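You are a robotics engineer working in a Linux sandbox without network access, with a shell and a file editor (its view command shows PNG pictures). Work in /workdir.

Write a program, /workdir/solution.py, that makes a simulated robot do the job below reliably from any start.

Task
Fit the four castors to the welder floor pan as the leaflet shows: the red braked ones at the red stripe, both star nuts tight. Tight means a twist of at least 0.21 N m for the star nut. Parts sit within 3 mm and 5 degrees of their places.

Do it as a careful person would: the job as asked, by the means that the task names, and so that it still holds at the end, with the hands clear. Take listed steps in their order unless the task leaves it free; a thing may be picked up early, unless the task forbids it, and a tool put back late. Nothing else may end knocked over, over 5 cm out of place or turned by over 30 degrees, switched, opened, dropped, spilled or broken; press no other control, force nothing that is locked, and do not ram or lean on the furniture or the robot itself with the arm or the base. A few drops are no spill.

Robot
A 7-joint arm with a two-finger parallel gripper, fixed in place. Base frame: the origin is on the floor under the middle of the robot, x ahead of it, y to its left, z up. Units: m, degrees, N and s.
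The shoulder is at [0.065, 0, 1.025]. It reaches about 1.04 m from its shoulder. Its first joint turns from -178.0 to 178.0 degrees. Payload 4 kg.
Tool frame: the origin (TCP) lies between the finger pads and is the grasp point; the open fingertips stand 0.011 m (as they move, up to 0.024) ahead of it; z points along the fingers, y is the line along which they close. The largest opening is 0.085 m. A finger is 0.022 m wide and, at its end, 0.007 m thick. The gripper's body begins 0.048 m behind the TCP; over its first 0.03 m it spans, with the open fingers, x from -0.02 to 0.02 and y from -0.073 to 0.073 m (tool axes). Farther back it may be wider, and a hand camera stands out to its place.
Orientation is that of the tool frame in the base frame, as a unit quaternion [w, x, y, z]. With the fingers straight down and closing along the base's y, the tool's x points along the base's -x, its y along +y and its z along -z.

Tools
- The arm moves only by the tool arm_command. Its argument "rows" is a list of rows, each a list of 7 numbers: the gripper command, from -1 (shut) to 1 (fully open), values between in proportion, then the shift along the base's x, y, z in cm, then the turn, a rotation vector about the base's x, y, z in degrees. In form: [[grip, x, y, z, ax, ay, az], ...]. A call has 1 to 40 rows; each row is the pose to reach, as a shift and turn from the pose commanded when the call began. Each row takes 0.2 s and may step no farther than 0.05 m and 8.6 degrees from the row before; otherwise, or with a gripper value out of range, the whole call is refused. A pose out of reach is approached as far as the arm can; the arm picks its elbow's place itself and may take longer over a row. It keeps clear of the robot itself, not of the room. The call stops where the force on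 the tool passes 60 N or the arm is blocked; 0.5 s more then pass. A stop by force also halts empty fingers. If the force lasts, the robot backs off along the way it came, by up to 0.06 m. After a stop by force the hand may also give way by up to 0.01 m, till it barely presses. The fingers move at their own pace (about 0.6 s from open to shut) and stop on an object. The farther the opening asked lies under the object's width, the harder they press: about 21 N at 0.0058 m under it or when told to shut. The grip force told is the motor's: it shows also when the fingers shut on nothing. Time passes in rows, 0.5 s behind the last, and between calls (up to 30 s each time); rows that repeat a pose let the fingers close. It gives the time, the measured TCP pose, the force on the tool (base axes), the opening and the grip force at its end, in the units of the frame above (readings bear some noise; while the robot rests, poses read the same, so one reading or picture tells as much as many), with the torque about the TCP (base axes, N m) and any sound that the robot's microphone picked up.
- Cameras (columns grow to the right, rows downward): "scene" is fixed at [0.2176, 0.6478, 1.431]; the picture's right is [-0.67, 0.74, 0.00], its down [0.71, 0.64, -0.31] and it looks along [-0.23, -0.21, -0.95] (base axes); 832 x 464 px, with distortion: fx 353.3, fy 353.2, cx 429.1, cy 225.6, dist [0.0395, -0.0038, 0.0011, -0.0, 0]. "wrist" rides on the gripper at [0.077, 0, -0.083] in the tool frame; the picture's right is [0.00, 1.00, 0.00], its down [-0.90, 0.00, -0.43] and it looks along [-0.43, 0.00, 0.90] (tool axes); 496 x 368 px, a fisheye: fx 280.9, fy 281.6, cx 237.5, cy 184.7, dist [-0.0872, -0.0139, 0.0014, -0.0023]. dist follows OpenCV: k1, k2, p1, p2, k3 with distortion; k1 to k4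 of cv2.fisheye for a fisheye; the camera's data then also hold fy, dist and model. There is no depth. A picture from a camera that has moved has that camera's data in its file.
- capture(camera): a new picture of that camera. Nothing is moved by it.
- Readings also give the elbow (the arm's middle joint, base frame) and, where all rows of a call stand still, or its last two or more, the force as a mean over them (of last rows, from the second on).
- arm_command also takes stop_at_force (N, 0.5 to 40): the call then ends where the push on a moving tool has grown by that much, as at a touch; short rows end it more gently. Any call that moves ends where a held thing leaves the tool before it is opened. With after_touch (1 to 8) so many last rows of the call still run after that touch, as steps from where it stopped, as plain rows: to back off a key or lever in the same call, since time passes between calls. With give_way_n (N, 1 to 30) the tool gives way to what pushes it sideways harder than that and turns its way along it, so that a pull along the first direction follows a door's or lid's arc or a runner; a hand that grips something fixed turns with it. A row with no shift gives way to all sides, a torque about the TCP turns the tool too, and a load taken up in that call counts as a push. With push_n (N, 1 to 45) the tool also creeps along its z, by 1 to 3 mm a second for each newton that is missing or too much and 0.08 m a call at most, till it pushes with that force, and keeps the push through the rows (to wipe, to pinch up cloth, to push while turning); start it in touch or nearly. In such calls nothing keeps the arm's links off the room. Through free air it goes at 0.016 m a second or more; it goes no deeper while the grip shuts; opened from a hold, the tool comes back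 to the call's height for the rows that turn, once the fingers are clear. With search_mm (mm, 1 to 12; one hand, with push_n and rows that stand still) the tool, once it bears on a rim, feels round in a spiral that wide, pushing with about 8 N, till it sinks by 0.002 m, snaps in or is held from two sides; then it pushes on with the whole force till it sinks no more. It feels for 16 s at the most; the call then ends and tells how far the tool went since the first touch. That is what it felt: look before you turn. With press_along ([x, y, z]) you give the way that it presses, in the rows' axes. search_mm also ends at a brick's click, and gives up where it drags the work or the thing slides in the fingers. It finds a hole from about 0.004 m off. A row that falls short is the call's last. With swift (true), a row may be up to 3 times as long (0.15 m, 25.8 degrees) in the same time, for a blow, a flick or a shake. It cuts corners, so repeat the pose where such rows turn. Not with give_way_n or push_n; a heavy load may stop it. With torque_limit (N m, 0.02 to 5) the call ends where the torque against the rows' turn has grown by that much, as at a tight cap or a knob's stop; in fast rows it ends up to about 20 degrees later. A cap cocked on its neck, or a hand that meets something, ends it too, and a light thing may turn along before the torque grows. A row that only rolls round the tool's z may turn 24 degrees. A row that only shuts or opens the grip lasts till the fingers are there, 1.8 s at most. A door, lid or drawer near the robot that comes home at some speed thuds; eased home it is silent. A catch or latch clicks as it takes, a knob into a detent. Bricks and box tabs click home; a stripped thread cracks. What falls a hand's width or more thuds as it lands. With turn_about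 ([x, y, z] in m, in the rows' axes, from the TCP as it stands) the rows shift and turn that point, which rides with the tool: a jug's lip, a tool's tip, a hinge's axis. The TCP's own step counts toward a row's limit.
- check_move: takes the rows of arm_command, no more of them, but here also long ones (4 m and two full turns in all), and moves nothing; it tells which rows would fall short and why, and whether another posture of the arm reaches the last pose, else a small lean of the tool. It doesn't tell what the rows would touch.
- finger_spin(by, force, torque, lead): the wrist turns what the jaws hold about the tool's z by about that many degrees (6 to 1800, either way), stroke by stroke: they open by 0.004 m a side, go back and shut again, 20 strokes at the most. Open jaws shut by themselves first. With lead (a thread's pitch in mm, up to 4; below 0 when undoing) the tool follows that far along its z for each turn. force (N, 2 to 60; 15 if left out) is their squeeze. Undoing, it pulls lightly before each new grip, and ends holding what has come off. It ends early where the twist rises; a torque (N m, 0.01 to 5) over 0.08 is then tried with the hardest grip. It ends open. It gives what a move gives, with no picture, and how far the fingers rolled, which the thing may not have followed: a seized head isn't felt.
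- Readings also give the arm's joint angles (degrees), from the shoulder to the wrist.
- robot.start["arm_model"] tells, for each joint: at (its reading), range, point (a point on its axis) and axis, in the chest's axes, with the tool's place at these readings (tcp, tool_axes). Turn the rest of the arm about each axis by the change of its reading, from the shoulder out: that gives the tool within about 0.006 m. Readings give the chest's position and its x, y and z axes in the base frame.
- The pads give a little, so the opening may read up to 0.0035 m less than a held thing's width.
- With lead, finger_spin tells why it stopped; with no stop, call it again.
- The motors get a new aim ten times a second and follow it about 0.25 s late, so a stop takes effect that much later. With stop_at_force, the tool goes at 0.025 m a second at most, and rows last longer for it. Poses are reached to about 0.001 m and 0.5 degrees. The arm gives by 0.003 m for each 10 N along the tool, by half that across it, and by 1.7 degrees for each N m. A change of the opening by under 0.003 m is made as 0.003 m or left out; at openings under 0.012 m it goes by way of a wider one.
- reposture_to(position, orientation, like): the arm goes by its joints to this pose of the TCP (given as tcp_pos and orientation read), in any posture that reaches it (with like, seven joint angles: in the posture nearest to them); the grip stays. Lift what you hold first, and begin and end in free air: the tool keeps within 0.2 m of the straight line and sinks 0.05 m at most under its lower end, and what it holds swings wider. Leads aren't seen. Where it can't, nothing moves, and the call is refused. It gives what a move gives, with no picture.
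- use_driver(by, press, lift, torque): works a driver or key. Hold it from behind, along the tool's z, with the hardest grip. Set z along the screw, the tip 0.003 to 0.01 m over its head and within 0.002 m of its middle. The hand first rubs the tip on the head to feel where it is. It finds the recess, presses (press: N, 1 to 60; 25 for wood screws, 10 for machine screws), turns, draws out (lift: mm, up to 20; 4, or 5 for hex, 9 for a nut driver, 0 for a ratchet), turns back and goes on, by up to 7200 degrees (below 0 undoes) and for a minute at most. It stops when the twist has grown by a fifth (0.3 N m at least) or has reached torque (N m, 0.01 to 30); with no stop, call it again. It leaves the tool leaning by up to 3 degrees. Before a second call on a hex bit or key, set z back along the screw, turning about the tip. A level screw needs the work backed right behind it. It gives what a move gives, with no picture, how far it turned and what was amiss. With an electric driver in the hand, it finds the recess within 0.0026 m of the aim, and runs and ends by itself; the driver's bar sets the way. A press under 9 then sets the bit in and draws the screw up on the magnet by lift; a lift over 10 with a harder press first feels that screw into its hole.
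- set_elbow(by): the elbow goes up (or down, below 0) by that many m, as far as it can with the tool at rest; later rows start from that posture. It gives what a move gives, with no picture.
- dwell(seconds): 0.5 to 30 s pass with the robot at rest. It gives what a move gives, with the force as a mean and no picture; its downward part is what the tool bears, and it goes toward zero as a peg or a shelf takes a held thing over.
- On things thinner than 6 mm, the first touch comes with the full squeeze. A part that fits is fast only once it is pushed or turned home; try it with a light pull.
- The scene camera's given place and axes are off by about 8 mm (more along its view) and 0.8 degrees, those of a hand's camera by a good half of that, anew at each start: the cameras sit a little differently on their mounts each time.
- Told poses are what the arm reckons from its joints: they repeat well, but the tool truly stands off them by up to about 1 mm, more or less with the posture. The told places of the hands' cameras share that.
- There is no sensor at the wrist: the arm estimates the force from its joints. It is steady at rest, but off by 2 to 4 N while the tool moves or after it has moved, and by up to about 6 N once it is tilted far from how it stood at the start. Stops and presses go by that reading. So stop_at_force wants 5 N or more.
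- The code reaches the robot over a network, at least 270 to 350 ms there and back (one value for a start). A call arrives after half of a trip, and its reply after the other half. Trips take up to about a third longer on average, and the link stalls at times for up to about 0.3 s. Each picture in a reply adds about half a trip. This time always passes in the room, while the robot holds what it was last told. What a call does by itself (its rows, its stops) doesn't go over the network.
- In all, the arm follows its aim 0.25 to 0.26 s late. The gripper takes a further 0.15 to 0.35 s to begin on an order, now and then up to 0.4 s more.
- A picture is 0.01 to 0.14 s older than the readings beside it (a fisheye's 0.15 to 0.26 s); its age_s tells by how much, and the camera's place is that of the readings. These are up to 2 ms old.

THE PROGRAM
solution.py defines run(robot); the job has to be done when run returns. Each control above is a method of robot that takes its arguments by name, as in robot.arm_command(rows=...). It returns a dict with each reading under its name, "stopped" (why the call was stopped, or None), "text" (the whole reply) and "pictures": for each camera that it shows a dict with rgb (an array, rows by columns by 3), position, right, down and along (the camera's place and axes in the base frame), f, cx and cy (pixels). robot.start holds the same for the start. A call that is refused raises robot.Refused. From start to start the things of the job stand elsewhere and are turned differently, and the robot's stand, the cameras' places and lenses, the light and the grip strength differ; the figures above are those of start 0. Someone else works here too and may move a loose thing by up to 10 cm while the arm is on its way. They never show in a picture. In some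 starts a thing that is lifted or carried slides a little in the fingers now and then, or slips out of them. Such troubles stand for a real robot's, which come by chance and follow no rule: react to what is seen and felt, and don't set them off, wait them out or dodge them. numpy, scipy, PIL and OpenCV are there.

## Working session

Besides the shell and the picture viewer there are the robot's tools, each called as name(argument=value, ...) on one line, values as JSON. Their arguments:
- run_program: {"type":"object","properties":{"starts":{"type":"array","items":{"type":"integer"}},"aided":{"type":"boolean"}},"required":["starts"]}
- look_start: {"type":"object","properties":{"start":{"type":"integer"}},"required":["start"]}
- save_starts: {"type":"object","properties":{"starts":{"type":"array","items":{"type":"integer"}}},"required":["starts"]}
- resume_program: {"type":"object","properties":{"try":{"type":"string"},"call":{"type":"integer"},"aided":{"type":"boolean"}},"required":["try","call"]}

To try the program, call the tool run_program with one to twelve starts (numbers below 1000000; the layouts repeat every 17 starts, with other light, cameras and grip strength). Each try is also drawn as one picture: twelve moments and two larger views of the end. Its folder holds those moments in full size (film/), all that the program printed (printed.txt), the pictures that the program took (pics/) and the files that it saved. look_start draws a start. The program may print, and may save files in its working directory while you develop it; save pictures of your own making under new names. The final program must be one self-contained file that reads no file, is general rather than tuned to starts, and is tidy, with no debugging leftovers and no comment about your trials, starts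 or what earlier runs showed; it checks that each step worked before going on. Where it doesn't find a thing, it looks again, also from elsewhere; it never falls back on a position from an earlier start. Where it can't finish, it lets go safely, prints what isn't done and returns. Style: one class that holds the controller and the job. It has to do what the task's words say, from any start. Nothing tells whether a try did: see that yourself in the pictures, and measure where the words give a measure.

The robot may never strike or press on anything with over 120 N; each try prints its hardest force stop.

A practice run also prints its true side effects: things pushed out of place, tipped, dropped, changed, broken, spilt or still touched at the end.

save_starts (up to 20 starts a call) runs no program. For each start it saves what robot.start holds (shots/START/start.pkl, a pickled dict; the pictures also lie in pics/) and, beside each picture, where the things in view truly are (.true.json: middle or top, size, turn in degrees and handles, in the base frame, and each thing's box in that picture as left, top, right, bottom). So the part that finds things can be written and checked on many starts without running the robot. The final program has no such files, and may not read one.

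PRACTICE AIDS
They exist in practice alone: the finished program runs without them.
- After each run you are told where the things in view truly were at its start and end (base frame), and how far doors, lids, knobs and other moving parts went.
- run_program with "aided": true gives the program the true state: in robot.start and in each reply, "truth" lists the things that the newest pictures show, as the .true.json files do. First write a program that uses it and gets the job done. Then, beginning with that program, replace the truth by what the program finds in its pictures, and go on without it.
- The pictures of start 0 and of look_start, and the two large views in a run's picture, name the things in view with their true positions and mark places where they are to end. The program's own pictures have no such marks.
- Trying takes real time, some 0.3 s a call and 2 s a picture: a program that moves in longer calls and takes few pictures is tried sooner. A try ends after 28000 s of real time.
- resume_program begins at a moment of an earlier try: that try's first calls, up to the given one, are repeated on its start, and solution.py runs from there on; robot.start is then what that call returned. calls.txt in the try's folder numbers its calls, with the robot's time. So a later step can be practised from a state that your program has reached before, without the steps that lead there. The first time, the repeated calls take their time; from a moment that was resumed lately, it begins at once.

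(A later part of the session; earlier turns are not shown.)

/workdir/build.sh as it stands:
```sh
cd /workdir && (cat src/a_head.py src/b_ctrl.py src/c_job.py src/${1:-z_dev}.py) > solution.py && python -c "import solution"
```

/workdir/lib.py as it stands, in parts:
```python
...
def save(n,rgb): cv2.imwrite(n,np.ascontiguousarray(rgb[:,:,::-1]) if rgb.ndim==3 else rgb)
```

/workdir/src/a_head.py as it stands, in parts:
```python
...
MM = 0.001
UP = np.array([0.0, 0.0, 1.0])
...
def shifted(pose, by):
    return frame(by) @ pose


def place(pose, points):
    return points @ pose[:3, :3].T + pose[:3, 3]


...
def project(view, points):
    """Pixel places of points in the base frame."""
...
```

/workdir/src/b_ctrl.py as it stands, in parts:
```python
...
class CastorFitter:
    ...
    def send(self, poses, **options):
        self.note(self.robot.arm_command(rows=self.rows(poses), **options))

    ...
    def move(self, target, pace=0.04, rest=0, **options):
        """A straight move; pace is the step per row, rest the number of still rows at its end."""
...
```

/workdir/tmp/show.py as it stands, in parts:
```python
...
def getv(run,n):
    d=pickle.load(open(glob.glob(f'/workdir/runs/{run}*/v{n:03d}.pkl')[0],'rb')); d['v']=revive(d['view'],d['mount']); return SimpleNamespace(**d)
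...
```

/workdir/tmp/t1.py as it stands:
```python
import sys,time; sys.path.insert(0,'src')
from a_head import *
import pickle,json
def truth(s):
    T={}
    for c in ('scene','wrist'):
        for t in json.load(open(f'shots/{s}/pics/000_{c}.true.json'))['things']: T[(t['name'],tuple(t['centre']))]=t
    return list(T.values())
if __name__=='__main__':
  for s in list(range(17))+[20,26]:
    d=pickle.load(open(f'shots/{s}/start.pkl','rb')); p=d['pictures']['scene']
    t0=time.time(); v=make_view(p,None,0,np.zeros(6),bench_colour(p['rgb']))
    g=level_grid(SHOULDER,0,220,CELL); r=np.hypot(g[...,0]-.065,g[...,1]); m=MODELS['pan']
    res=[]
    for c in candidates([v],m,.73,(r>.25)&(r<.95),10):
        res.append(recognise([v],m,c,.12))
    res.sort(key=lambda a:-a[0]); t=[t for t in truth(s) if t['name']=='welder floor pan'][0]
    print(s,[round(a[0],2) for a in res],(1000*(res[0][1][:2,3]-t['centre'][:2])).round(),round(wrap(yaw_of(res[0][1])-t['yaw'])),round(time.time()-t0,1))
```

```bash
cd /workdir && cat src/c_job.py
```

```text
    def survey(self):
        """Finds the pan, calibrates the camera on it, and maps the bench round it."""
        self.pan = self.spot_pan([self.view_of("scene", self.robot.start["pictures"]["scene"])])
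        middle = self.pan[:3, 3]
        views = [self.look_from(aimed(middle, distance, twist, lean)) for distance, twist, lean in (
            (0.30, 130, 5), (0.24, 60, 0), (0.38, 0, 25), (0.20, 0, 25), (0.24, -60, 0), (0.30, -130, 5))]
        views += self.side_views()
        self.calibrate(views)
        self.take_stock(views)

    def side_views(self):
        middle = self.pan[:3, 3]
        outward, left = direction(azimuth(middle)), direction(azimuth(middle) + 90)
        return [self.look_from(aimed(middle + a * outward + b * left, 0.33, 0, 25))
                for a, b in ((-0.16, -0.18), (-0.08, 0.2))]

    def take_stock(self, views):
        """Finds the loose parts, and the heights of all else that stands on the bench."""
        self.top, ends, self.bare, across = bench_plan(views, self.bench)
        self.loose = []
        for name in CASTORS + ("clamp bar", "washer rest", "star nut"):
            self.search(name, views, self.top)
        for rest in self.lying("washer rest"):
            self.loose += [SimpleNamespace(name="washer", pose=rest.pose @ frame((side * REST_SPAN, 0, REST_TOP)))
                           for side in (-1, 1)]
        strange = self.top & ~self.bare & (grown(relief(self.known()), 0.025) == 0)
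        strange = ndimage.binary_opening(strange)
        behind, rise = strange, np.zeros(strange.shape)
        for step in range(30):
            behind = behind & ndimage.shift(strange, step * across[1::-1], order=0)
            rise += 2 * CELL * behind
        self.strange = np.where(ends, 2.0, strange * (self.bench + np.maximum(rise, 0.035))).astype(np.float32)

    def lying(self, name):
        return [part for part in self.loose if part.name == name]

    def known(self, but=None):
        """The solids of the pan and of the parts on and round it."""
        pieces = solids(MODELS["pan"], self.pan) + self.on_pan(but)
        return pieces + [s for part in self.loose if part is not but for s in solids(MODELS[part.name], part.pose)]

    def on_pan(self, but=None):
        return [s for part in self.fitted if part is not but for s in solids(MODELS[part.name], self.pan @ part.seat)]

    def search(self, name, views, where):
        """Adds parts of this kind that the views show to the loose ones, up to the number missing."""
        model = MODELS[name]
        missing = (1 if name == "washer rest" else 2) - sum(part.name == name for part in self.loose + self.fitted)
        found = []
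        for guess in candidates(views, model, self.bench, where & (relief(self.known()) == 0), 14):
            sure = [pose for score, pose in found if score > 0.62]
            if len(sure) >= missing:
                break
            if any(apart(guess, pose) < 0.4 * model.blob + 0.6 * model.height for pose in sure):
                continue
            seeing = best_views(views, guess[:3, 3] + model.middle * UP, 3)
            score, pose = recognise(seeing, model, guess, 0.03 if name in CASTORS else 0.016)
            taken = [p for _, p in found] + [part.pose for part in self.loose] + self.decoys
            if score > 0.45 and all(apart(pose, other) > 0.02 for other in taken):
                found.append((score, pose))
        found.sort(key=lambda entry: -entry[0])
        self.loose += [SimpleNamespace(name=name, pose=pose, score=score) for score, pose in found[:missing]]

    def measure(self, view, part):
        """Measures a loose part from close by; False if it is not where it was."""
        model = MODELS[part.name]
        turns = np.arange(-12, 13, 3) if model.period else [0]
        score, pose = match([view], model, turns_of(part.pose, turns), 0.01, 0.001)
        pose, share, count = fit([view], model, pose, (2, 2, 0.02, 0.02, 0.02, 3 if model.period else 0.02),
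                                 spans=(2.5, 1.5, 1.2))
        self.log("measure", view, part.name, pose, score, share, count, part.pose)
        if score < 0.5 or share < 0.5:
            return False
        part.pose = frame(pose[:3, 3], yaw_of(pose))
        return True

    def track_pan(self, view):
        """Measures the pan afresh, past the parts that hide it."""
        model = MODELS["pan"]
        hiding = self.on_pan() + (solids(MODELS[self.held.name], self.tool @ self.held.hold) if self.held else [])
        view = without(view, hiding)
        score, rough = match([view], model, turns_of(self.pan, (-2, 0, 2)), 0.012, 0.002)
        fits = [fit([view], model, start, (3, 3, 1.5, 0.15, 0.15, 1.5)) for start in (self.pan, rough)]
        pose, share, count = max(fits, key=lambda entry: entry[2])
        self.log("pan", view, "pan", pose, score, share, count, self.pan)
        if share < 0.55 or count < 40:
            return False
        self.pan = frame(pose[:3, 3], yaw_of(pose))
        return True

    def track_hold(self, view):
        """Checks that the part is still held, and follows it if it has slid in the fingers."""
        part = self.held
        model, was = MODELS[part.name], self.tool @ part.hold
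        if abs(self.opening - part.width) > 0.004:
            raise Setback(f"the {part.name} left the fingers")
        turn = 1 if model.period else 0.02
        fits = [fit([view], model, shifted(was, -drop * MM * UP), (0.7, 0.7, 0.02 + 0.7 * (drop > 0), 0.1, 0.1, turn),
                    spans=(2.5, 1.5, 1.2)) for drop in np.arange(0, 13, 1.5)]
        pose, share, count = max(fits, key=lambda entry: entry[2])
        if fits[0][2] > 0.85 * count:
            pose, share, count = fits[0]
        self.log("hold", view, part.name, pose, fits[0][1], share, count, was)
        part.hold = np.linalg.inv(self.tool) @ pose

    # ------------------------------------------------------------ planning

    def obstacles(self, but=None):
        """Height maps of all that the hand may meet, grown by more and more, each with a price."""
        heights = np.maximum(self.strange, relief(self.known(but)))
        return [(grown(heights, by), price) for by, price in ((0, 40), (0.005, 3), (0.01, 1.2), (0.02, 0.4))]

    def awkwardness(self, tool, points, obstacles, hover=HOVER):
        """The cost of working at a pose: none in easy reach and free air, infinite out of reach."""
        reach, twist = stretch(shifted(tool, hover * UP)), abs(twist_of(tool))
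        if reach > WRIST_RANGE[1] or stretch(tool) < WRIST_RANGE[0] or twist > 160:
            return np.inf
        points = place(tool, points)
        high = points[:, 2] - self.bench
        if high.min() < -0.001 or high[np.linalg.norm(points - tool[:3, 3], axis=1) > 0.07].min() < 0.02:
            return np.inf
        cost = 3 * ramp(twist, 50, 160) ** 2 + ramp(reach, 0.69, WRIST_RANGE[1])
        return cost + next((price for heights, price in obstacles if (points[:, 2] < at_cells(heights, points)).any()), 0)

    def plan(self, part, start, goals, obstacles, steady=True):
        """The cheapest way to take a part from the start to one of the goals."""
        best, shapes = SimpleNamespace(cost=30.0, grip=None), {}
        for grip in grips(part.name, start[2, 3] - self.bench):
            if grip.cost >= best.cost or (steady and not grip.steady):
                continue
            if grip.width not in shapes:
                shapes[grip.width] = np.vstack([hand_points(grip.width), hand_points(grip.width + PLAY)])
            points = shapes[grip.width]
            cost = grip.cost + self.awkwardness(start @ grip.tool, points, obstacles)
            for goal in goals if cost < best.cost else []:
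                total = cost + self.awkwardness(shifted(goal @ grip.tool, 0.007 * UP), points, obstacles)
                if total < best.cost:
                    best = SimpleNamespace(cost=total, grip=grip, goal=goal, part=part)
        return best

    def free_seats(self, name):
        taken = [part.seat for part in self.fitted if part.name == name]
        return [seat for seat in seats(name) if all(apart(seat, other) > 0.01 for other in taken)]

    def plan_fitting(self, part):
        """Straight to a free seat if the arm can do so at ease, else by way of a spot on the bench."""
        obstacles = self.obstacles(part)
        goals = [self.pan @ pose for seat in self.free_seats(part.name) for pose in alike(part.name, seat)]
        best = self.plan(part, part.pose, goals, obstacles)
        best.seat = np.linalg.inv(self.pan) @ best.goal if best.grip else None
        if best.cost > 7:
            room = ndimage.distance_transform_edt(self.top & (obstacles[0][0] == 0)) * CELL
            grid = bench_grid(self.bench)
            reach = np.linalg.norm(grid[..., :2] - SHOULDER[:2], axis=-1)
            worth = np.minimum(room, 0.09) - 0.5 * np.maximum(np.abs(reach - 0.52) - 0.08, 0)
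            spot = grid.reshape(-1, 3)[np.argmax(worth - 0.02 * np.linalg.norm(grid - part.pose[:3, 3], axis=-1))]
            for yaw in range(0, 360, 30):
                first = self.plan(part, part.pose, [frame(spot, yaw)], obstacles, steady=False)
                if first.cost + 2 < best.cost:
                    first.cost += 2 + self.plan(part, frame(spot, yaw), goals, obstacles).cost
                    first.seat = None
                    best = min(best, first, key=lambda way: way.cost)
        return best

    # ------------------------------------------------------------ handling

    def cruising(self, tool):
        """The pose raised until the hand and what it holds pass over all the parts."""
        points = place(tool, hand_points(self.opening))
        if self.held:
            points = np.vstack([points] + solids(MODELS[self.held.name], tool @ self.held.hold))
        return drawn_in(shifted(tool, max(0, self.bench + CRUISE - points[:, 2].min()) * UP), WRIST_RANGE[1])

    def travel(self, target):
        """Goes to above the target at cruising height; long turns are made in the middle of the reach."""
        stops = [self.tool, target]
        if abs(twist_of(target) - twist_of(self.tool)) > 50:
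            hub = SHOULDER + 0.5 * direction(azimuth(self.pan[:3, 3]))
            stops[1:1] = [swung(pose, np.r_[hub[:2], pose[2, 3]]) for pose in stops]
        for stop in map(self.cruising, stops):
            if not self.move(stop, pace=0.03):
                raise Setback("the arm did not get through")
            self.raise_elbow()

    def pick(self, part, grip):
        self.width = grip.width + PLAY
        above = shifted(part.pose @ grip.tool, HOVER * UP)
        self.travel(above)
        self.move(above, rest=2)
        if not self.measure(self.look(), part):
            raise Setback(f"the {part.name} is not where it was")
        target = part.pose @ grip.tool
        self.move(shifted(target, 0.04 * UP))
        if not self.move(target, pace=0.005, rest=1, stop_at_force=10):
            raise Setback(f"the fingers met something on the way to the {part.name}")
        self.settle(target)
        self.jaws(0.0)
        self.send([self.tool] * 2)
        if abs(self.opening - grip.width) > 0.004:
            raise Setback(f"the fingers missed the {part.name}")
        view, model = self.look(), MODELS[part.name]
        pose, share, count = fit([view], model, part.pose, (1.5, 1.5, 0.02, 0.02, 0.02, 2 if model.period else 0.02))
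        self.log("grasp", view, part.name, pose, self.opening, share, count, part.pose)
        part.hold, part.width = np.linalg.inv(self.tool) @ pose, self.opening
        self.loose = [other for other in self.loose if other is not part]
        self.held = part
        self.move(shifted(self.tool, 0.03 * UP), pace=0.01)

    def carrying_to(self, pose):
        """The tool pose that brings the held part to this pose."""
        tool = pose @ np.linalg.inv(self.held.hold)
        tool = tool_frame(tool[:3, 3], yaw_of(tool), lean_of(tool))
        return shifted(tool, pose[:3, 3] - (tool @ self.held.hold)[:3, 3])

    def height_over(self, pose):
        return (self.tool @ self.held.hold)[2, 3] - pose[2, 3]

    def let_go(self):
        self.jaws(self.opening + PLAY)
        self.send([self.tool])
        self.held = None
        self.move(shifted(self.tool, HOVER * UP), pace=0.015, rest=2)

    def set_down(self, pose):
        part = self.held
        self.travel(self.carrying_to(pose))
        self.move(self.carrying_to(shifted(pose, 0.025 * UP)))
        self.move(self.carrying_to(shifted(pose, -0.001 * UP)), pace=0.002, stop_at_force=7)
        self.let_go()
        part.pose = pose
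        self.loose.append(part)

    def line_up(self, seat, entry):
        """Brings the held part to just over its pins or stud, measuring it and the pan on the way."""
        self.travel(self.carrying_to(self.pan @ seat))
        self.send([self.tool] * 2)
        for clearance in (0.008, 0.002):
            view = self.look()
            self.track_hold(view)
            if not self.track_pan(view):
                raise Setback("the pan is not where it was")
            above = self.carrying_to(shifted(self.pan @ seat, (entry + clearance) * UP))
            self.move(at_height(above, self.tool[2, 3]))
            self.move(above, pace=0.01, rest=2)
        self.settle(above)

    def put_on(self, seat):
        """Lowers the held part on to its pins or stud, lets go, and checks that it sits there."""
        part = self.held
        entry = PIN if part.name in CASTORS else STUD_TOP - seat[2, 3]
        end = {"washer": 0.0065, "star nut": THREAD - 0.001}.get(part.name, -0.001)
        for _ in range(3):
            self.line_up(seat, entry)
            goal = self.pan @ seat
            self.move(self.carrying_to(shifted(goal, end * UP)), pace=0.001, stop_at_force=7)
            print(part.name, "down: height", round(self.height_over(goal) / MM, 1), bool(self.reply["stopped"]))
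            if self.height_over(goal) < min(end + 0.005, entry - 0.002):
                break
            self.move(shifted(self.tool, 0.012 * UP), pace=0.005)
        self.let_go()
        part.seat = seat
        self.fitted.append(part)
        if not self.sits(self.look(), part, THREAD * (part.name == "star nut")):
            raise Setback(f"the {part.name} does not sit in its place")

    def sits(self, view, part, raised=0.0):
        """Whether the view shows a fitted part at its seat."""
        self.track_pan(view)
        model, expected = MODELS[part.name], shifted(self.pan @ part.seat, raised * UP)
        pose, share, count = fit([view], model, expected, (2, 2, 0.02, 0.02, 0.02, 3 if model.period else 0.02))
        self.log("sits", view, part.name, pose, 0, share, count, expected)
        return True

    # ------------------------------------------------------------ tightening

    def stroke_poses(self, nut):
        """Hand poses of the longest clockwise stroke round the nut that is in reach and in the clear."""
        obstacles = [(grown(np.maximum(self.strange, relief(self.known(nut))), 0.003), np.inf)]
        points, middle = hand_points(WIDTHS["star nut"] + 0.012), self.pan @ nut.seat
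        best = []
        for grip in grips("star nut", 0):
            if abs(yaw_of(grip.tool)) > 1 or lean_of(grip.tool) < -1 or len(best) * STROKE_STEP > 80:
                continue
            poses = [frame(middle[:3, 3], azimuth(middle[:3, 3]) - 180 + twist) @ grip.tool
                     for twist in np.arange(64, -65, -STROKE_STEP)]
            runs = itertools.groupby(poses, lambda pose: self.awkwardness(pose, points, obstacles, 0) < np.inf)
            best = max([best] + [list(run) for free, run in runs if free], key=len)
        if len(best) * STROKE_STEP < 45:
            raise Setback("there is no room to turn the star nut")
        return best

    def twist_felt(self, readings):
        """The mean of several readings of the torque about the vertical."""
        values = [self.reply["ft_torque"][2]]
        for _ in range(readings - 1):
            self.note(self.robot.dwell(seconds=0.5))
            values.append(self.reply["ft_torque"][2])
        return np.mean(values)

    def stroke(self, poses, sink):
        """Grips the nut as hard as the hand can, turns it, and gives the torque borne at the end."""
        self.move(shifted(poses[0], sink * UP), pace=0.01)
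        self.jaws(0.0)
        if abs(self.opening - WIDTHS["star nut"]) > 0.003:
            raise Setback("the star nut is not on its stud")
        self.send([shifted(pose, sink * (1 - k / len(poses)) * UP) for k, pose in enumerate(poses, 1)])
        held = self.twist_felt(4)
        self.jaws(WIDTHS["star nut"] + 0.012)
        free = self.twist_felt(4)
        print("%.2f/%.2f" % (held, free), end=" ")
        return held - free

    def tighten(self, nut):
        """Runs the nut down and goes on until the fingers slip on it."""
        poses = self.stroke_poses(nut)
        sweep = STROKE_STEP * (len(poses) - 1)
        print("sweep", sweep, "lean", round(lean_of(poses[0])))
        self.width = WIDTHS["star nut"] + 0.012
        self.move(shifted(poses[0], 0.035 * UP), pace=0.02)
        self.move(poses[0], pace=0.005, stop_at_force=10)
        tight = 0
        for count in range(int(3200 / sweep)):
            borne = self.stroke(poses, PITCH * sweep / 360 + 0.001 * (count < 2))
            tight = tight + 1 if borne > 0.15 else 0
            if tight >= 3:
                break
        print(count * sweep)
        self.move(shifted(self.tool, HOVER * UP), pace=0.015, rest=2)
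        self.sits(self.look(), nut)

    # ------------------------------------------------------------ the job

    def fit_one(self, name):
        while True:
            if not self.lying(name):
                raise Setback(f"no {name} was found")
            way = min(map(self.plan_fitting, self.lying(name)), key=lambda way: way.cost)
            if way.grip is None:
                raise Setback(f"no {name} can be reached")
            print(name, "cost", round(way.cost, 1), "lean", round(lean_of(way.grip.tool)), "twists",
                  round(twist_of(way.part.pose @ way.grip.tool)), round(twist_of(way.goal @ way.grip.tool)),
                  "staged" * (way.seat is None))
            self.pick(way.part, way.grip)
            if way.seat is not None:
                self.put_on(way.seat)
                if name == "star nut":
                    self.tighten(way.part)
                return
            self.set_down(way.goal)

    def recover(self):
        self.held = None
        self.jaws(min(self.opening + PLAY, FULL_OPENING))
        self.move(drawn_in(shifted(self.tool, 0.1 * UP)))
        middle = self.pan[:3, 3]
        views = [self.look_from(aimed(middle, 0.33, twist, lean)) for twist, lean in ((0, 25), (60, 5), (-60, 5))]
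        views += self.side_views()
        self.track_pan(views[0])
        self.take_stock(views)

    def work(self):
        self.survey()
        setbacks = 0
        for name in ORDER:
            while self.free_seats(name):
                try:
                    self.fit_one(name)
                except Setback as problem:
                    print("SETBACK", problem)
                    setbacks += 1
                    if setbacks > 4:
                        return
                    self.recover()
```

View /workdir/start0/pics/000_scene.png

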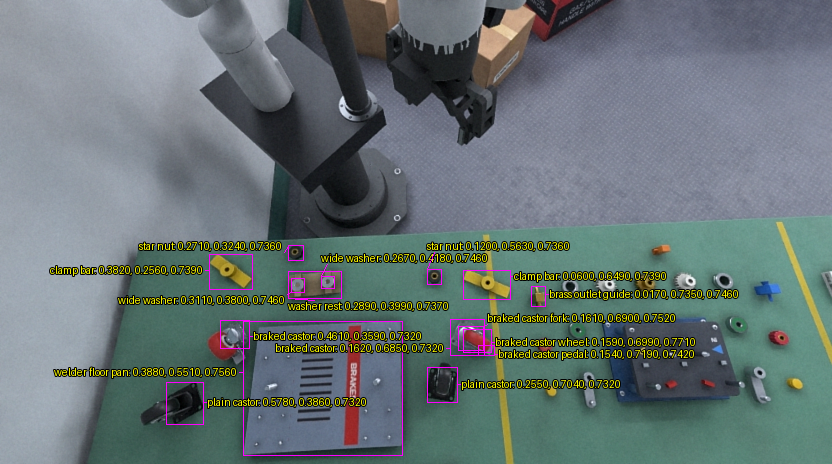

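```bash
cd /workdir && ls runs runs/011_start12 | head -80; cat runs/011_start12/log.txt; cat src/z_exp.py; cat tmp/show.py
```

```text
runs:
002_start1
003_start2
005_start12
006_start12
007_start0
007_start1
007_start10
007_start11
007_start2
007_start3
007_start4
007_start5
007_start6
007_start7
007_start8
007_start9
008_start1
009_start1
010_start1
011_start12
011_start3
011_start9
012_start1

runs/011_start12:
calls.txt
film
film.png
log.txt
pics
printed.txt
solution.py
survey.pkl
v001.pkl
v002.pkl
v003.pkl
v004.pkl
v005.pkl
v006.pkl
v007.pkl
v008.pkl
v009.pkl
v010.pkl
v011.pkl
v012.pkl
v013.pkl
v014.pkl
v015.pkl
v016.pkl
v017.pkl
v018.pkl
v019.pkl
v020.pkl
v021.pkl
v022.pkl
v023.pkl
v024.pkl
v025.pkl
v026.pkl
v027.pkl
v028.pkl
v029.pkl
v030.pkl
v031.pkl
v032.pkl
v033.pkl
v034.pkl
v035.pkl
v036.pkl
v037.pkl
v038.pkl
v039.pkl
v040.pkl
v041.pkl
v042.pkl
v043.pkl
v044.pkl
v045.pkl
v046.pkl
stock [('braked', 0.74), ('braked', 0.65), ('plain ', 0.71), ('plain ', 0.62), ('clamp ', 0.75), ('clamp ', 0.63), ('washer', 0.8), ('star n', 0.74), ('star n', 0.57), ('washer', 0), ('washer', 0)]
braked castor cost 0.0 lean 0 twists -27 -13 
  1 t75 measure braked sc 0.804 sh 0.88 n 146 d [-0.   0.3 -0. ] -0.6
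  2 t87 grasp braked sc 0.030 sh 0.78 n 87 d [-0.1 -0.4 -0. ] 0.0
  3 t95 hold braked sc 0.777 sh 0.78 n 87 d [ 0.1  0.1 -0. ] 0.2
  4 t95 pan pan sc 0.898 sh 0.98 n 282 d [ 0.3  0.2 -0.3] -0.1
  5 t100 hold braked sc 0.832 sh 0.83 n 94 d [ 0.1  0.2 -0. ] -0.0
  6 t100 pan pan sc 0.876 sh 0.98 n 256 d [-0.   0.1  0.1] 0.0
braked castor down: height 0.6 True
  7 t116 pan pan sc 0.896 sh 0.97 n 288 d [-0.2 -0.3 -0.1] -0.0
  8 t116 sits braked sc 0.000 sh 0.79 n 130 d [ 0.  -0.1 -0. ] 0.0
braked castor cost 1.7 lean 0 twists -133 -10 
  9 t129 measure braked sc 0.737 sh 0.77 n 115 d [ 0.3  0.5 -0. ] -0.1
  10 t141 grasp braked sc 0.030 sh 0.88 n 57 d [-0.2  0.2  0. ] 0.1
  11 t156 hold braked sc 0.723 sh 0.72 n 47 d [-0.1  0.1 -0. ] -0.1
  12 t156 pan pan sc 0.902 sh 0.90 n 216 d [-0.3 -0.4  0.3] 0.1
  13 t161 hold braked sc 0.708 sh 0.71 n 46 d [ 0.1  0.1 -0. ] 0.1
  14 t161 pan pan sc 0.902 sh 0.80 n 142 d [0.1 0.3 0.5] 0.0
braked castor down: height 0.6 False
  15 t177 pan pan sc 0.905 sh 0.89 n 210 d [-0.2  0.  -0.3] -0.0
  16 t177 sits braked sc 0.000 sh 0.76 n 113 d [ 0.3 -0.1 -0. ] 0.0
plain castor cost 0.0 lean 0 twists -4 10 
  17 t183 measure plain  sc 0.795 sh 0.72 n 121 d [ 0.1  0.2 -0. ] -4.2
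  18 t195 grasp plain  sc 0.030 sh 0.55 n 61 d [ 0.5 -0.2 -0. ] 1.4
  19 t203 hold plain  sc 0.714 sh 0.88 n 99 d [-0.1  0.1 -1.7] -1.1
  20 t203 pan pan sc 0.858 sh 0.98 n 274 d [ 0.3  0.3 -0.6] -0.1
  21 t209 hold plain  sc 0.903 sh 0.90 n 102 d [-0. -0.  0.] -0.3
  22 t209 pan pan sc 0.700 sh 0.97 n 228 d [0.3 0.1 0.5] -0.0
plain castor down: height -0.4 False
  23 t224 pan pan sc 0.827 sh 0.99 n 279 d [ 0.4 -0.2 -1. ] 0.0
  24 t224 sits plain  sc 0.000 sh 0.72 n 118 d [-0.  -0.3 -0. ] -0.3
plain castor cost 3.2 lean 25 twists 120 10 
  25 t238 measure plain  sc 0.121 sh 0.06 n 10 d [-10.2   6.5   0. ] 9.6
SETBACK the plain castor is not where it was
  26 t263 pan pan sc 0.855 sh 0.92 n 323 d [-0.9 -0.1  0.8] 0.1
stock [('plain ', 0.74), ('clamp ', 0.75), ('clamp ', 0.6), ('washer', 0.69), ('star n', 0.69), ('star n', 0.68), ('washer', 0), ('washer', 0)]
plain castor cost 0.0 lean 0 twists -24 8 
  27 t287 measure plain  sc 0.616 sh 0.67 n 104 d [-0.3 -0.5 -0. ] -0.2
  28 t299 grasp plain  sc 0.030 sh 0.86 n 73 d [-0.2 -0.2 -0. ] -0.2
  29 t306 hold plain  sc 0.762 sh 0.94 n 80 d [-0.5 -0.7 -1.5] -0.2
  30 t306 pan pan sc 0.731 sh 0.95 n 186 d [0.1 0.1 0.4] 0.0
  31 t312 hold plain  sc 0.859 sh 0.86 n 73 d [ 0.1 -0.   0. ] 0.0
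  32 t312 pan pan sc 0.609 sh 0.80 n 106 d [0.1 0.2 0.2] -0.0
plain castor down: height -0.7 False
  33 t324 pan pan sc 0.835 sh 0.88 n 162 d [ 0.   0.2 -0.5] -0.1
  34 t324 sits plain  sc 0.000 sh 0.63 n 98 d [ 0.6  0.  -0. ] 0.3
clamp bar cost 1.2 lean 0 twists -11 -11 
  35 t334 measure clamp  sc 0.802 sh 0.75 n 130 d [-0.  -0.2 -0. ] -0.2
  36 t346 grasp clamp  sc 0.026 sh 0.76 n 107 d [0.  0.8 0. ] -0.1
  37 t353 hold clamp  sc 0.746 sh 0.75 n 106 d [-0.3 -0.2  0. ] 0.0
  38 t353 pan pan sc 0.859 sh 0.98 n 295 d [ 0.3 -0.4  0.1] 0.1
  39 t358 hold clamp  sc 0.671 sh 0.67 n 94 d [ 0.1 -0.1 -0. ] 0.2
  40 t358 pan pan sc 0.863 sh 0.99 n 274 d [0.2 0.2 0.2] -0.0
clamp bar down: height 0.2 False
  41 t378 pan pan sc 0.850 sh 0.99 n 283 d [-0.4 -0.3 -0.4] -0.0
  42 t378 sits clamp  sc 0.000 sh 0.63 n 110 d [0.  0.6 0. ] -0.1
clamp bar cost 1.4 lean 5 twists -12 9 
  43 t386 measure clamp  sc 0.881 sh 0.86 n 152 d [ 0.  -0.4  0. ] 0.7
  44 t398 grasp clamp  sc 0.026 sh 0.81 n 119 d [ 0.1 -0.5  0. ] -0.2
  45 t406 hold clamp  sc 0.764 sh 0.76 n 113 d [-0.3 -0.2  0. ] 0.2
  46 t406 pan pan sc 0.821 sh 0.97 n 278 d [-0.3  0.1  0.1] -0.0
  47 t411 hold clamp  sc 0.750 sh 0.75 n 111 d [-0.1 -0.1  0. ] -0.0
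  48 t411 pan pan sc 0.762 sh 0.98 n 248 d [0.3 0.1 0.2] 0.0
clamp bar down: height -0.7 False
  49 t430 pan pan sc 0.815 sh 0.98 n 250 d [-0.4 -0.2 -0.4] 0.0
  50 t430 sits clamp  sc 0.000 sh 0.74 n 130 d [-0.1  0.2  0. ] -0.1
washer cost 4.2 lean 0 twists -8 -11 
  51 t437 measure washer sc 0.822 sh 0.81 n 71 d [ 1.6  1.3 -0. ] -0.0
  52 t448 grasp washer sc 0.024 sh 0.64 n 39 d [ 0.5 -0.8 -0. ] 0.0
  53 t455 hold washer sc 0.557 sh 0.56 n 34 d [0.1 0.  0. ] -0.0
  54 t455 pan pan sc 0.852 sh 0.98 n 293 d [0.3 0.2 0.3] 0.0
  55 t460 hold washer sc 0.836 sh 0.84 n 51 d [-0.2  0.  -0. ] -0.0
  56 t460 pan pan sc 0.780 sh 0.97 n 259 d [ 0.1 -0.4 -0.1] 0.0
washer down: height 7.1 False
  57 t475 pan pan sc 0.849 sh 0.98 n 285 d [ 0.   0.2 -0.1] 0.0
  58 t475 sits washer sc 0.000 sh 0.66 n 58 d [ 0.1  0.7 -0. ] 0.0
washer cost 4.2 lean 0 twists -32 -36 
  59 t481 measure washer sc 0.850 sh 0.72 n 63 d [ 1.1  0.6 -0. ] 0.0
  60 t492 grasp washer sc 0.023 sh 0.68 n 40 d [-0.2 -0.3  0. ] -0.0
  61 t500 hold washer sc 0.610 sh 0.61 n 36 d [-0.5  0.4 -0. ] 0.0
  62 t500 pan pan sc 0.677 sh 0.98 n 191 d [-0.4  0.3  0.2] -0.1
  63 t505 hold washer sc 0.475 sh 0.61 n 36 d [-0.5 -0.1 -0.6] 0.0
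  64 t505 pan pan sc 0.557 sh 1.00 n 154 d [ 0.3 -0.3  0.1] 0.1
washer down: height 10.5 True
  65 t520 pan pan sc 0.792 sh 1.00 n 234 d [ 0.1 -0.1 -0.2] -0.1
  66 t520 sits washer sc 0.000 sh 0.61 n 54 d [-2.7 -0.5  0. ] 0.0
star nut cost 1.0 lean -10 twists -33 -6 
  67 t534 measure star n sc 0.719 sh 0.98 n 63 d [ 1.   0.2 -0. ] -0.0
  68 t546 grasp star n sc 0.028 sh 0.89 n 57 d [ 0.5 -0.5 -0. ] 0.0
  69 t554 hold star n sc 0.906 sh 0.91 n 58 d [-0.1  0.  -0. ] 0.0
  70 t554 pan pan sc 0.795 sh 0.99 n 286 d [-0.2  0.2 -0.1] 0.0
  71 t559 hold star n sc 0.844 sh 0.84 n 54 d [ 0. -0. -0.] 0.0
  72 t559 pan pan sc 0.669 sh 0.99 n 248 d [ 0.3 -0.   0.2] 0.0
star nut down: height 13.2 True
  73 t573 hold star n sc 0.891 sh 0.89 n 57 d [-0.8 -0.5  0. ] 0.0
  74 t573 pan pan sc 0.783 sh 0.98 n 287 d [-0.   0.4  0. ] -0.0
  75 t578 hold star n sc 0.828 sh 0.83 n 53 d [-0.  0. -0.] 0.0
  76 t578 pan pan sc 0.658 sh 0.97 n 243 d [ 0.1 -0.3  0.1] 0.0
star nut down: height 6.7 False
  77 t593 pan pan sc 0.794 sh 0.98 n 291 d [-0.1  0.1 -0.3] 0.0
  78 t593 sits star n sc 0.000 sh 0.97 n 62 d [ 0.3  0.2 -0. ] -0.0
sweep 96 lean 0
-0.09/-0.09 0.00/-0.04 -0.10/0.01 -0.10/-0.08 -0.01/-0.03 -0.04/-0.01 -0.03/0.01 -0.01/-0.07 -0.08/-0.06 -0.10/-0.06 -0.03/-0.02 -0.11/-0.08 -0.17/-0.11 -0.02/-0.01 -0.10/-0.08 -0.11/-0.07 -0.02/-0.09 -0.11/-0.13 -0.08/-0.08 -0.12/-0.02 -0.14/-0.04 -0.14/-0.13 -0.13/-0.07 -0.06/-0.05 -0.12/-0.14 -0.04/-0.12 -0.01/-0.14 -0.02/-0.09 -0.07/-0.09 -0.13/-0.19 -0.03/0.03 -0.01/-0.01 0.03/-0.05 3072
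  79 t1187 pan pan sc 0.783 sh 0.99 n 233 d [ 0.4 -0.3 -0.2] 0.0
  80 t1187 sits star n sc 0.000 sh 0.80 n 51 d [ 0.4  0.  -0. ] -0.0
star nut cost 1.2 lean 0 twists -40 -11 
  81 t1195 measure star n sc 0.673 sh 0.92 n 59 d [-0.   0.1 -0. ] 0.0
  82 t1206 grasp star n sc 0.027 sh 0.83 n 53 d [-0.6 -0.6 -0. ] 0.0
  83 t1214 hold star n sc 0.766 sh 0.77 n 49 d [ 0.1  0.  -0. ] 0.0
  84 t1214 pan pan sc 0.837 sh 0.96 n 284 d [-0.1  0.   0.4] 0.1
  85 t1219 hold star n sc 0.828 sh 0.83 n 53 d [ 0.1 -0.  -0. ] -0.0
  86 t1219 pan pan sc 0.768 sh 0.96 n 259 d [ 0.3 -0.   0. ] 0.0
star nut down: height 7.0 False
  87 t1234 pan pan sc 0.828 sh 0.95 n 287 d [-0.1  0.1 -0. ] -0.0
  88 t1234 sits star n sc 0.000 sh 0.92 n 59 d [ 0.1  0.2 -0. ] -0.0
sweep 96 lean 0
-0.05/0.01 -0.11/-0.08 0.01/-0.04 0.02/0.07 0.01/-0.06 0.02/-0.12 0.00/-0.01 0.03/0.05 -0.03/-0.03 -0.03/-0.04 -0.11/-0.15 -0.05/-0.07 -0.02/-0.03 0.01/0.07 -0.04/-0.04 -0.03/-0.01 0.00/0.10 -0.13/-0.10 -0.02/-0.07 -0.06/-0.05 -0.04/-0.03 -0.02/0.00 0.09/-0.04 0.11/0.01 0.05/-0.12 0.02/-0.03 0.03/-0.10 0.14/0.03 0.03/-0.13 -0.00/-0.07 0.10/-0.08 0.05/-0.05 0.19/-0.08 3072
  89 t1831 pan pan sc 0.841 sh 1.00 n 300 d [ 0.2  0.2 -0.4] -0.1
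  90 t1831 sits star n sc 0.000 sh 0.84 n 54 d [-0.   0.2 -0. ] -0.0


def run(robot):
    f = CastorFitter(robot)
    axis = f.tool[:3, 3].copy(); axis[2] = 0.797
    def nut():
        t = robot.capture(camera="wrist")["truth"]
        t = t["things"] if isinstance(t, dict) else t
        get = lambda n: [x["yaw"] for x in t if x["name"] == n and np.hypot(*(np.array(x["centre"][:2]) - axis[:2])) < .02]
        return get("star nut"), get("clamp bar")
    mid = azimuth(axis) - 180
    f.width = 0.042
    f.move(tool_frame(axis, mid + 50)); f.raise_elbow()
    print(nut())
    for stroke in range(5):
        f.width = 0.042
        f.move(tool_frame(axis, mid + 50))
        f.jaws(0.0); f.send([f.tool] * 2)
        out = ['shut %.2f %s:' % (f.reply['ft_torque'][2], nut())]
        steps = [100] if stroke < 3 else [6] * 14 if stroke == 3 else [12] * 6
        for step in steps:
            n = int(np.ceil(step / 8))
            f.note(robot.arm_command(rows=[[-1, 0, 0, 0, 0, 0, -step * k / n] for k in range(1, n + 1)]))
            out.append('%.2f/%s' % (f.reply['ft_torque'][2], nut()[0]))
        if stroke >= 3:
            out.append('decay ' + ' '.join('%.2f' % robot.dwell(seconds=0.5)['ft_torque'][2] for _ in range(6)))
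        f.jaws(0.042)
        if stroke >= 3:
            out.append('open ' + ' '.join('%.2f' % robot.dwell(seconds=0.5)['ft_torque'][2] for _ in range(6)))
        print(' '.join(out).replace('.0]', ']').replace('[', '').replace(']', ''), nut())
    for torque in (0.21, 0.3, 0.4, 0.6):
        r = robot.finger_spin(by=60, torque=torque, force=60, lead=1.25)
        print(torque, r['text'].split('\n')[-3:], nut())
from off import *
import glob
def getv(run,n):
    d=pickle.load(open(glob.glob(f'/workdir/runs/{run}*/v{n:03d}.pkl')[0],'rb')); d['v']=revive(d['view'],d['mount']); return SimpleNamespace(**d)
if __name__=='__main__':
    run=sys.argv[1]; sc=int(sys.argv[2]); ims=[]
    for n in map(int,sys.argv[3:]):
        d=getv(run,n); im=overlay(d.v,MODELS[d.name],d.pose,sc,190); cv2.putText(im,f'{n} {d.what}',(3,14),0,.5,(255,255,0),1); ims.append(im)
    save('/workdir/tmp/m.png',tile(ims,4))
```

```bash
cd /workdir && awk '{print substr($0,1,150)}' runs/011_start12/calls.txt | sed -n '1,3p;235,275p'; cat runs/011_start12/printed.txt | tail -30 | cut -c1-220
```

```text
1 6.8 s arm_command
2 8.7 s set_elbow
3 9.1 s capture
235 448.5 s capture
236 450.5 s arm_command
237 451.9 s arm_command
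238 454.0 s arm_command
239 455.2 s arm_command
240 455.5 s capture
241 458.0 s arm_command
242 460.2 s arm_command
243 460.5 s capture
244 462.6 s arm_command
245 464.1 s arm_command
246 465.3 s arm_command
247 466.5 s arm_command
248 467.8 s arm_command
249 470.4 s arm_command
250 471.9 s arm_command
251 472.9 s arm_command
252 475.0 s arm_command
253 475.3 s capture
254 477.5 s arm_command
255 479.6 s arm_command
256 481.1 s arm_command
257 481.4 s capture
258 482.8 s arm_command
259 485.5 s arm_command
260 486.7 s arm_command
261 488.0 s arm_command
262 489.2 s arm_command
263 490.6 s arm_command
264 491.9 s arm_command
265 492.2 s capture
266 494.2 s arm_command
267 495.7 s arm_command
268 498.5 s arm_command
269 499.7 s arm_command
270 500.1 s capture
271 502.5 s arm_command
272 504.8 s arm_command
273 505.1 s capture
274 507.3 s arm_command
275 508.7 s arm_command
SETBACK the plain castor is not where it was
```

```bash
cd /workdir && sed -n '274,284p' runs/011_start12/calls.txt && cat > src/z_exp.py <<'EOF'


def run(robot):
    f = CastorFitter(robot)
    f.width = 0.0
    def show(tag):
        r = robot.capture(camera="wrist")
        t = r["truth"]
        t = t["things"] if isinstance(t, dict) else t
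        print(tag, f.tool[:3, 3].round(4), f.force.round(1), round(f.opening, 4),
              [(x["name"][:6], x["centre"]) for x in t if x["name"] in ("wide washer", "clamp bar") and np.hypot(*(np.array(x["centre"][:2]) - f.tool[:2, 3])) < .02])
    show("start")
    top = f.tool.copy()
    for dx, dy in ((0, 0), (1.5, 0), (0, -2), (-2, 1)):
        f.move(top, pace=0.005, rest=1)
        f.move(shifted(top, [dx * MM, dy * MM, 0]), rest=2)
        f.move(shifted(f.tool, -0.009 * UP), pace=0.001, stop_at_force=7)
        show("down %s" % f.reply["stopped"])
        if f.reply["stopped"]:
            t0 = f.reply["time_s"]
            f.send([f.tool] * 5, push_n=8, search_mm=3, press_along=[0, 0, -1])
            print(f.reply["text"][-330:], f.reply["time_s"] - t0)
            show("searched")
EOF
sh build.sh z_exp
```

```text
274 507.3 s arm_command
275 508.7 s arm_command
276 510.0 s arm_command
277 511.2 s arm_command
278 512.5 s arm_command
279 515.5 s arm_command
280 517.1 s arm_command
281 518.2 s arm_command
282 520.2 s arm_command
283 520.5 s capture
284 529.4 s arm_command
```

resume_program(try="011_start12", call=276, aided=true)

```text
start 12: the program ran to its end; ended at 545 s after 19 calls; force stops 0; side effects: pan washer1 is still touched; picture: runs/013_start12/film.png
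truly, at the start (base frame, m): welder floor pan middle [0.379, 0.41, 0.756], turned -39.0 degrees; braked castor middle [0.438, 0.185, 0.732], turned 179.0 degrees; braked castor middle [0.118, 0.446, 0.732], turned -50.0 degrees; clamp bar middle [0.042, 0.509, 0.739], turned -8.0 degrees; wide washer middle [0.191, 0.364, 0.746], turned -35.0 degrees; plain castor middle [0.145, 0.585, 0.732], turned -106.0 degrees; plain castor middle [0.582, 0.306, 0.732], turned 6.0 degrees; clamp bar middle [0.452, 0.062, 0.739], turned -91.0 degrees; wide washer middle [0.239, 0.33, 0.746], turned -35.0 degrees; star nut middle [0.107, 0.347, 0.736], turned -130.0 degrees; star nut middle [0.312, 0.211, 0.736], turned -161.0 degrees; braked castor wheel middle [0.424, 0.185, 0.771], turned to -0.0 degrees (shut 0.0, open 360.0); braked castor fork middle [0.433, 0.185, 0.752], turned to 0.0 degrees (shut 0.0, open 360.0); plain castor wheel middle [0.596, 0.308, 0.771], turned to -0.0 degrees (shut 0.0, open 360.0); plain castor fork middle [0.587, 0.307, 0.752], turned to 0.0 degrees (shut 0.0, open 360.0); braked castor pedal middle [0.403, 0.186, 0.742], turned to -0.0 degrees (shut 0.0, open 24.0)
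truly, at the end (base frame, m): welder floor pan middle [0.379, 0.41, 0.756], turned -39.0 degrees; braked castor middle [0.268, 0.415, 0.752], turned -129.0 degrees; braked castor middle [0.35, 0.518, 0.752], turned 51.0 degrees; clamp bar middle [0.309, 0.467, 0.761], turned -39.0 degrees; wide washer middle [0.451, 0.356, 0.783], turned -67.0 degrees; plain castor middle [0.408, 0.303, 0.752], turned -129.0 degrees; plain castor middle [0.491, 0.406, 0.752], turned 51.0 degrees; clamp bar middle [0.449, 0.355, 0.761], turned -39.0 degrees; wide washer middle [0.309, 0.467, 0.77], turned -39.0 degrees; star nut middle [0.107, 0.347, 0.736], turned -130.0 degrees; star nut middle [0.312, 0.211, 0.736], turned -161.0 degrees; plain castor fork middle [0.494, 0.41, 0.772], turned to -0.0 degrees (shut 0.0, open 360.0); plain castor fork middle [0.405, 0.299, 0.772], turned to 0.1 degrees (shut 0.0, open 360.0); plain castor wheel middle [0.499, 0.417, 0.791], turned to 0.1 degrees (shut 0.0, open 360.0); plain castor wheel middle [0.399, 0.292, 0.791], turned to 0.2 degrees (shut 0.0, open 360.0); braked castor fork middle [0.353, 0.522, 0.772], turned to -0.3 degrees (shut 0.0, open 360.0)
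truly, parts that move: braked castor wheel turns from 0 (shut) to 360 (open) degrees: -0 at the start, -0 to 0.1 on the way, -0 at the end; braked castor fork turns from 0 (shut) to 360 (open) degrees: 0 at the start, -0.5 to 0 on the way, -0.3 at the end; plain castor wheel turns from 0 (shut) to 360 (open) degrees: -0 at the start, -0 to 0.2 on the way, 0.2 at the end; plain castor fork turns from 0 (shut) to 360 (open) degrees: 0 at the start, 0 to 0.4 on the way, 0.1 at the end; braked castor pedal turns from 0 (shut) to 24 (open) degrees: -0 at the start, -0 to -0 on the way, -0 at the end; braked castor wheel turns from 0 (shut) to 360 (open) degrees: -0 at the start, -0 to -0 on the way, -0 at the end; braked castor wheel turns from 0 (shut) to 360 (open) degrees: -0 at the start, -0 to -0 on the way, -0 at the end; braked castor pedal turns from 0 (shut) to 24 (open) degrees: -0 at the start, -0 to -0 on the way, -0 at the end
start [0.4506 0.3542 0.8048] [ 0.5 -0.7  0.6] 0.0229 [('wide w', [0.452, 0.354, 0.789]), ('clamp ', [0.449, 0.355, 0.761])]
down stopped in row 10: the force on the tool changed by as much as was asked; the commanded pose now lies on the row's line, as far along as the tool got [0.4506 0.3542 0.7998] [ 0.3 -2.   1.7] 0.0229 [('wide w', [0.452, 0.355, 0.784]), ('clamp ', [0.449, 0.355, 0.761])]
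 allow a turn about the tool's z of: [190.0, -260.0]
the tool went since the first touch: [-0.0038, -0.0005, -0.0063]
chest position: [0.0, -0.0, 1.0248]
chest axes: [[1.0, 0.0, 0.0], [0.0, 1.0, 0.0], [0.0, 0.0, 1.0]]
stopped in row 5: it sank and bears again, or is held from two sides; the commanded pose is now the measured one 9.399999999999977
searched [0.4473 0.354  0.7934] [ 1.3 -1.8  2.2] 0.0229 [('wide w', [0.449, 0.354, 0.78]), ('clamp ', [0.449, 0.355, 0.761])]
down None [0.4518 0.3541 0.7956] [-0.1 -0.8  1.2] 0.0229 [('wide w', [0.454, 0.354, 0.782]), ('clamp ', [0.449, 0.355, 0.761])]
down None [0.4506 0.3524 0.7965] [ 1.  -1.6  1.7] 0.0229 [('wide w', [0.453, 0.353, 0.783]), ('clamp ', [0.449, 0.355, 0.761])]
down None [0.4485 0.3553 0.796 ] [ 1.5 -1.   0.4] 0.0229 [('wide w', [0.451, 0.355, 0.783]), ('clamp ', [0.449, 0.355, 0.761])]
```

```bash
cd /workdir && cat tmp/off.py | head -60; cat > tmp/t11.py <<'EOF'
import sys; sys.path.insert(0,'/workdir/tmp')
from show import *
np.set_printoptions(precision=4, suppress=True)
for n in list(range(51,67)):
    d=getv('011_start12',n)
    print(n,d.what,d.name,'pose',d.pose[:3,3],'tool',d.v.tool[:3,3],'pan',d.pan[:3,3],'stud',place(d.pan,np.array([[-.09,0,0],[.09,0,0]]))[:,:2].ravel())
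print(d.mount)
EOF
python tmp/t11.py; python tmp/show.py 011_start12 3 59 60 61 63 51 52 53 55
```

```text
import sys,time; sys.path.insert(0,'/workdir/src'); sys.path.insert(0,'/workdir'); sys.path.insert(0,'/workdir/tmp')
from a_head import *
import pickle,json
from t1 import truth
from lib import grid as tile, save
def revive(d,mount):
    v=SimpleNamespace(**d); v.tool=frame(v.told_position); v.tool[:3,:3]=v.told_axes.T@CAMERA_AXES; v.tool=v.tool@frame(-CAMERA_IN_TOOL); b=bench_colour(v.rgb)
    if b is None: b=np.log([80.,115,100])
    remount(v,mount); v.clear=clear_pixels(v); v.maps=colour_maps(v.rgb,b)
    r,g,bb=np.moveaxis(np.sqrt((v.rgb+4.0)/np.exp(b)),-1,0)
    v.tones=np.dstack([(r+g+bb)/3,1.3*(r-g),1.3*(bb-g)]).astype(np.float32)
    return v
def survey(s,run='007'):
    d=pickle.load(open(f'/workdir/runs/{run}_start{s}/survey.pkl','rb'))
    return d['mount'],d['pan'],[revive(w,d['mount']) for w in d['views']]
def overlay(v,model,pose,scale=3,half=None,col=(255,0,255)):
    im=cv2.resize(v.rgb,None,fx=scale,fy=scale,interpolation=cv2.INTER_CUBIC)
    p,_,_=edge_points(v,model,pose); px=(project(v,place(pose,p))+.5)*scale-.5
    for x,y in px: cv2.circle(im,(int(round(x)),int(round(y))),1,col,-1) if half is None else cv2.circle(im,(int(round(x)),int(round(y))),0,col,-1)
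    if half:
        c=px.mean(0); im=cv2.getRectSubPix(im,(2*half,2*half),(float(round(c[0]))-.5,float(round(c[1]))-.5))
    return im
51 measure washer pose [0.2384 0.3292 0.7459] tool [0.2381 0.3279 0.8184] pan [0.3778 0.4093 0.7307] stud [0.3076 0.4656 0.448  0.353 ]
52 grasp washer pose [0.2388 0.3284 0.7459] tool [0.239  0.3293 0.7635] pan [0.3778 0.4093 0.7307] stud [0.3076 0.4656 0.448  0.353 ]
53 hold washer pose [0.3079 0.4661 0.8375] tool [0.3082 0.4669 0.8552] pan [0.3778 0.4093 0.7307] stud [0.3076 0.4656 0.448  0.353 ]
54 pan pan pose [0.3782 0.4095 0.731 ] tool [0.3082 0.4669 0.8552] pan [0.3778 0.4093 0.7307] stud [0.3076 0.4656 0.448  0.353 ]
55 hold washer pose [0.308  0.4653 0.792 ] tool [0.3083 0.4662 0.8097] pan [0.3782 0.4095 0.731 ] stud [0.3079 0.4658 0.4484 0.3532]
56 pan pan pose [0.3783 0.4091 0.7309] tool [0.3083 0.4662 0.8097] pan [0.3782 0.4095 0.731 ] stud [0.3079 0.4658 0.4484 0.3532]
57 pan pan pose [0.3783 0.4093 0.7307] tool [0.3085 0.4665 0.8498] pan [0.3783 0.4091 0.7309] stud [0.308  0.4654 0.4485 0.3528]
58 sits washer pose [0.3082 0.4662 0.7702] tool [0.3085 0.4665 0.8498] pan [0.3783 0.4093 0.7307] stud [0.3081 0.4655 0.4486 0.353 ]
59 measure washer pose [0.191  0.3627 0.7459] tool [0.1903 0.3624 0.8191] pan [0.3783 0.4093 0.7307] stud [0.3081 0.4655 0.4486 0.353 ]
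60 grasp washer pose [0.1908 0.3623 0.7459] tool [0.1902 0.3623 0.7643] pan [0.3783 0.4093 0.7307] stud [0.3081 0.4655 0.4486 0.353 ]
61 hold washer pose [0.4484 0.3542 0.8366] tool [0.4484 0.354  0.8551] pan [0.3783 0.4093 0.7307] stud [0.3081 0.4655 0.4486 0.353 ]
62 pan pan pose [0.3779 0.4096 0.731 ] tool [0.4484 0.354  0.8551] pan [0.3783 0.4093 0.7307] stud [0.3081 0.4655 0.4486 0.353 ]
63 hold washer pose [0.4482 0.3528 0.7915] tool [0.4488 0.3526 0.8106] pan [0.3779 0.4096 0.731 ] stud [0.3078 0.466  0.4481 0.3533]
64 pan pan pose [0.3782 0.4093 0.731 ] tool [0.4488 0.3526 0.8106] pan [0.3779 0.4096 0.731 ] stud [0.3078 0.466  0.4481 0.3533]
65 pan pan pose [0.3784 0.4092 0.7309] tool [0.4497 0.3527 0.8545] pan [0.3782 0.4093 0.731 ] stud [0.308  0.4656 0.4485 0.353 ]
66 sits washer pose [0.4458 0.3524 0.7704] tool [0.4497 0.3527 0.8545] pan [0.3784 0.4092 0.7309] stud [0.3082 0.4656 0.4485 0.3529]
[ 0.0041 -0.0083  0.0002  0.0036 -0.0028  0.0023]
```

View /workdir/tmp/m.png

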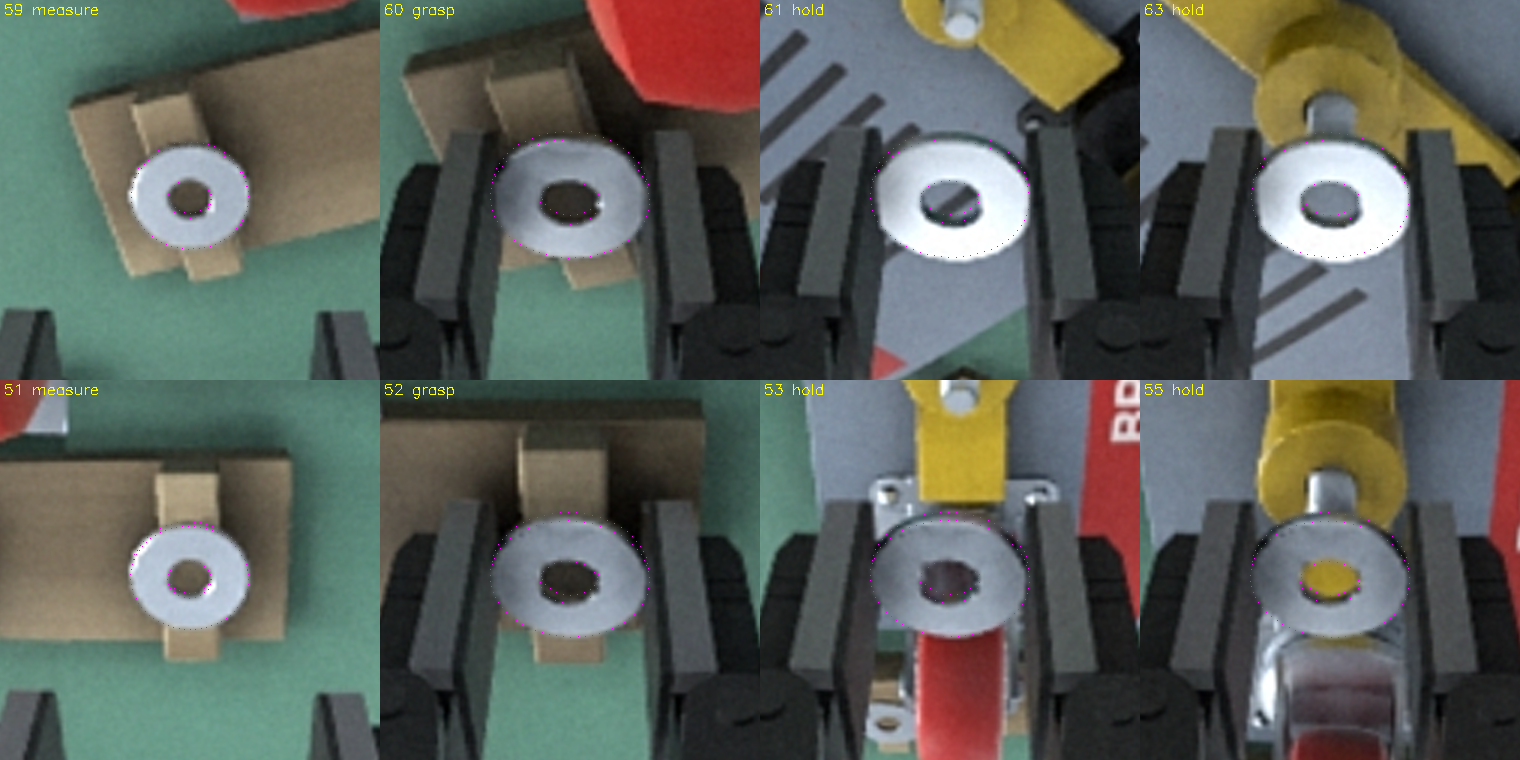

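```bash
cd /workdir && cat > tmp/t12.py <<'EOF'
import sys; sys.path.insert(0,'/workdir/tmp')
from show import *
ims=[]
for n in (60,61,63,52,53,55):
    d=getv('011_start12',n)
    im=cv2.resize(d.v.rgb[215:305,185:305] if 0 else d.v.rgb,None,fx=5,fy=5,interpolation=cv2.INTER_CUBIC)
    c=project(d.v,place(d.v.tool,np.array([[0,0,0.018]])))[0]
    if not ims: c0=c
    x,y=int(c0[0]*5),int(c0[1]*5)
    im=im[y-200:y+200,x-250:x+250].copy()
    for k in range(0,400,40): im[k,::4]=(255,0,255)
    cv2.putText(im,f'{n} {d.v.opening:.4f}',(3,14),0,.5,(255,255,0),1); ims.append(im)
save('/workdir/tmp/m.png',tile(ims,3))
EOF
python tmp/t12.py
```

```text
(no output)
```

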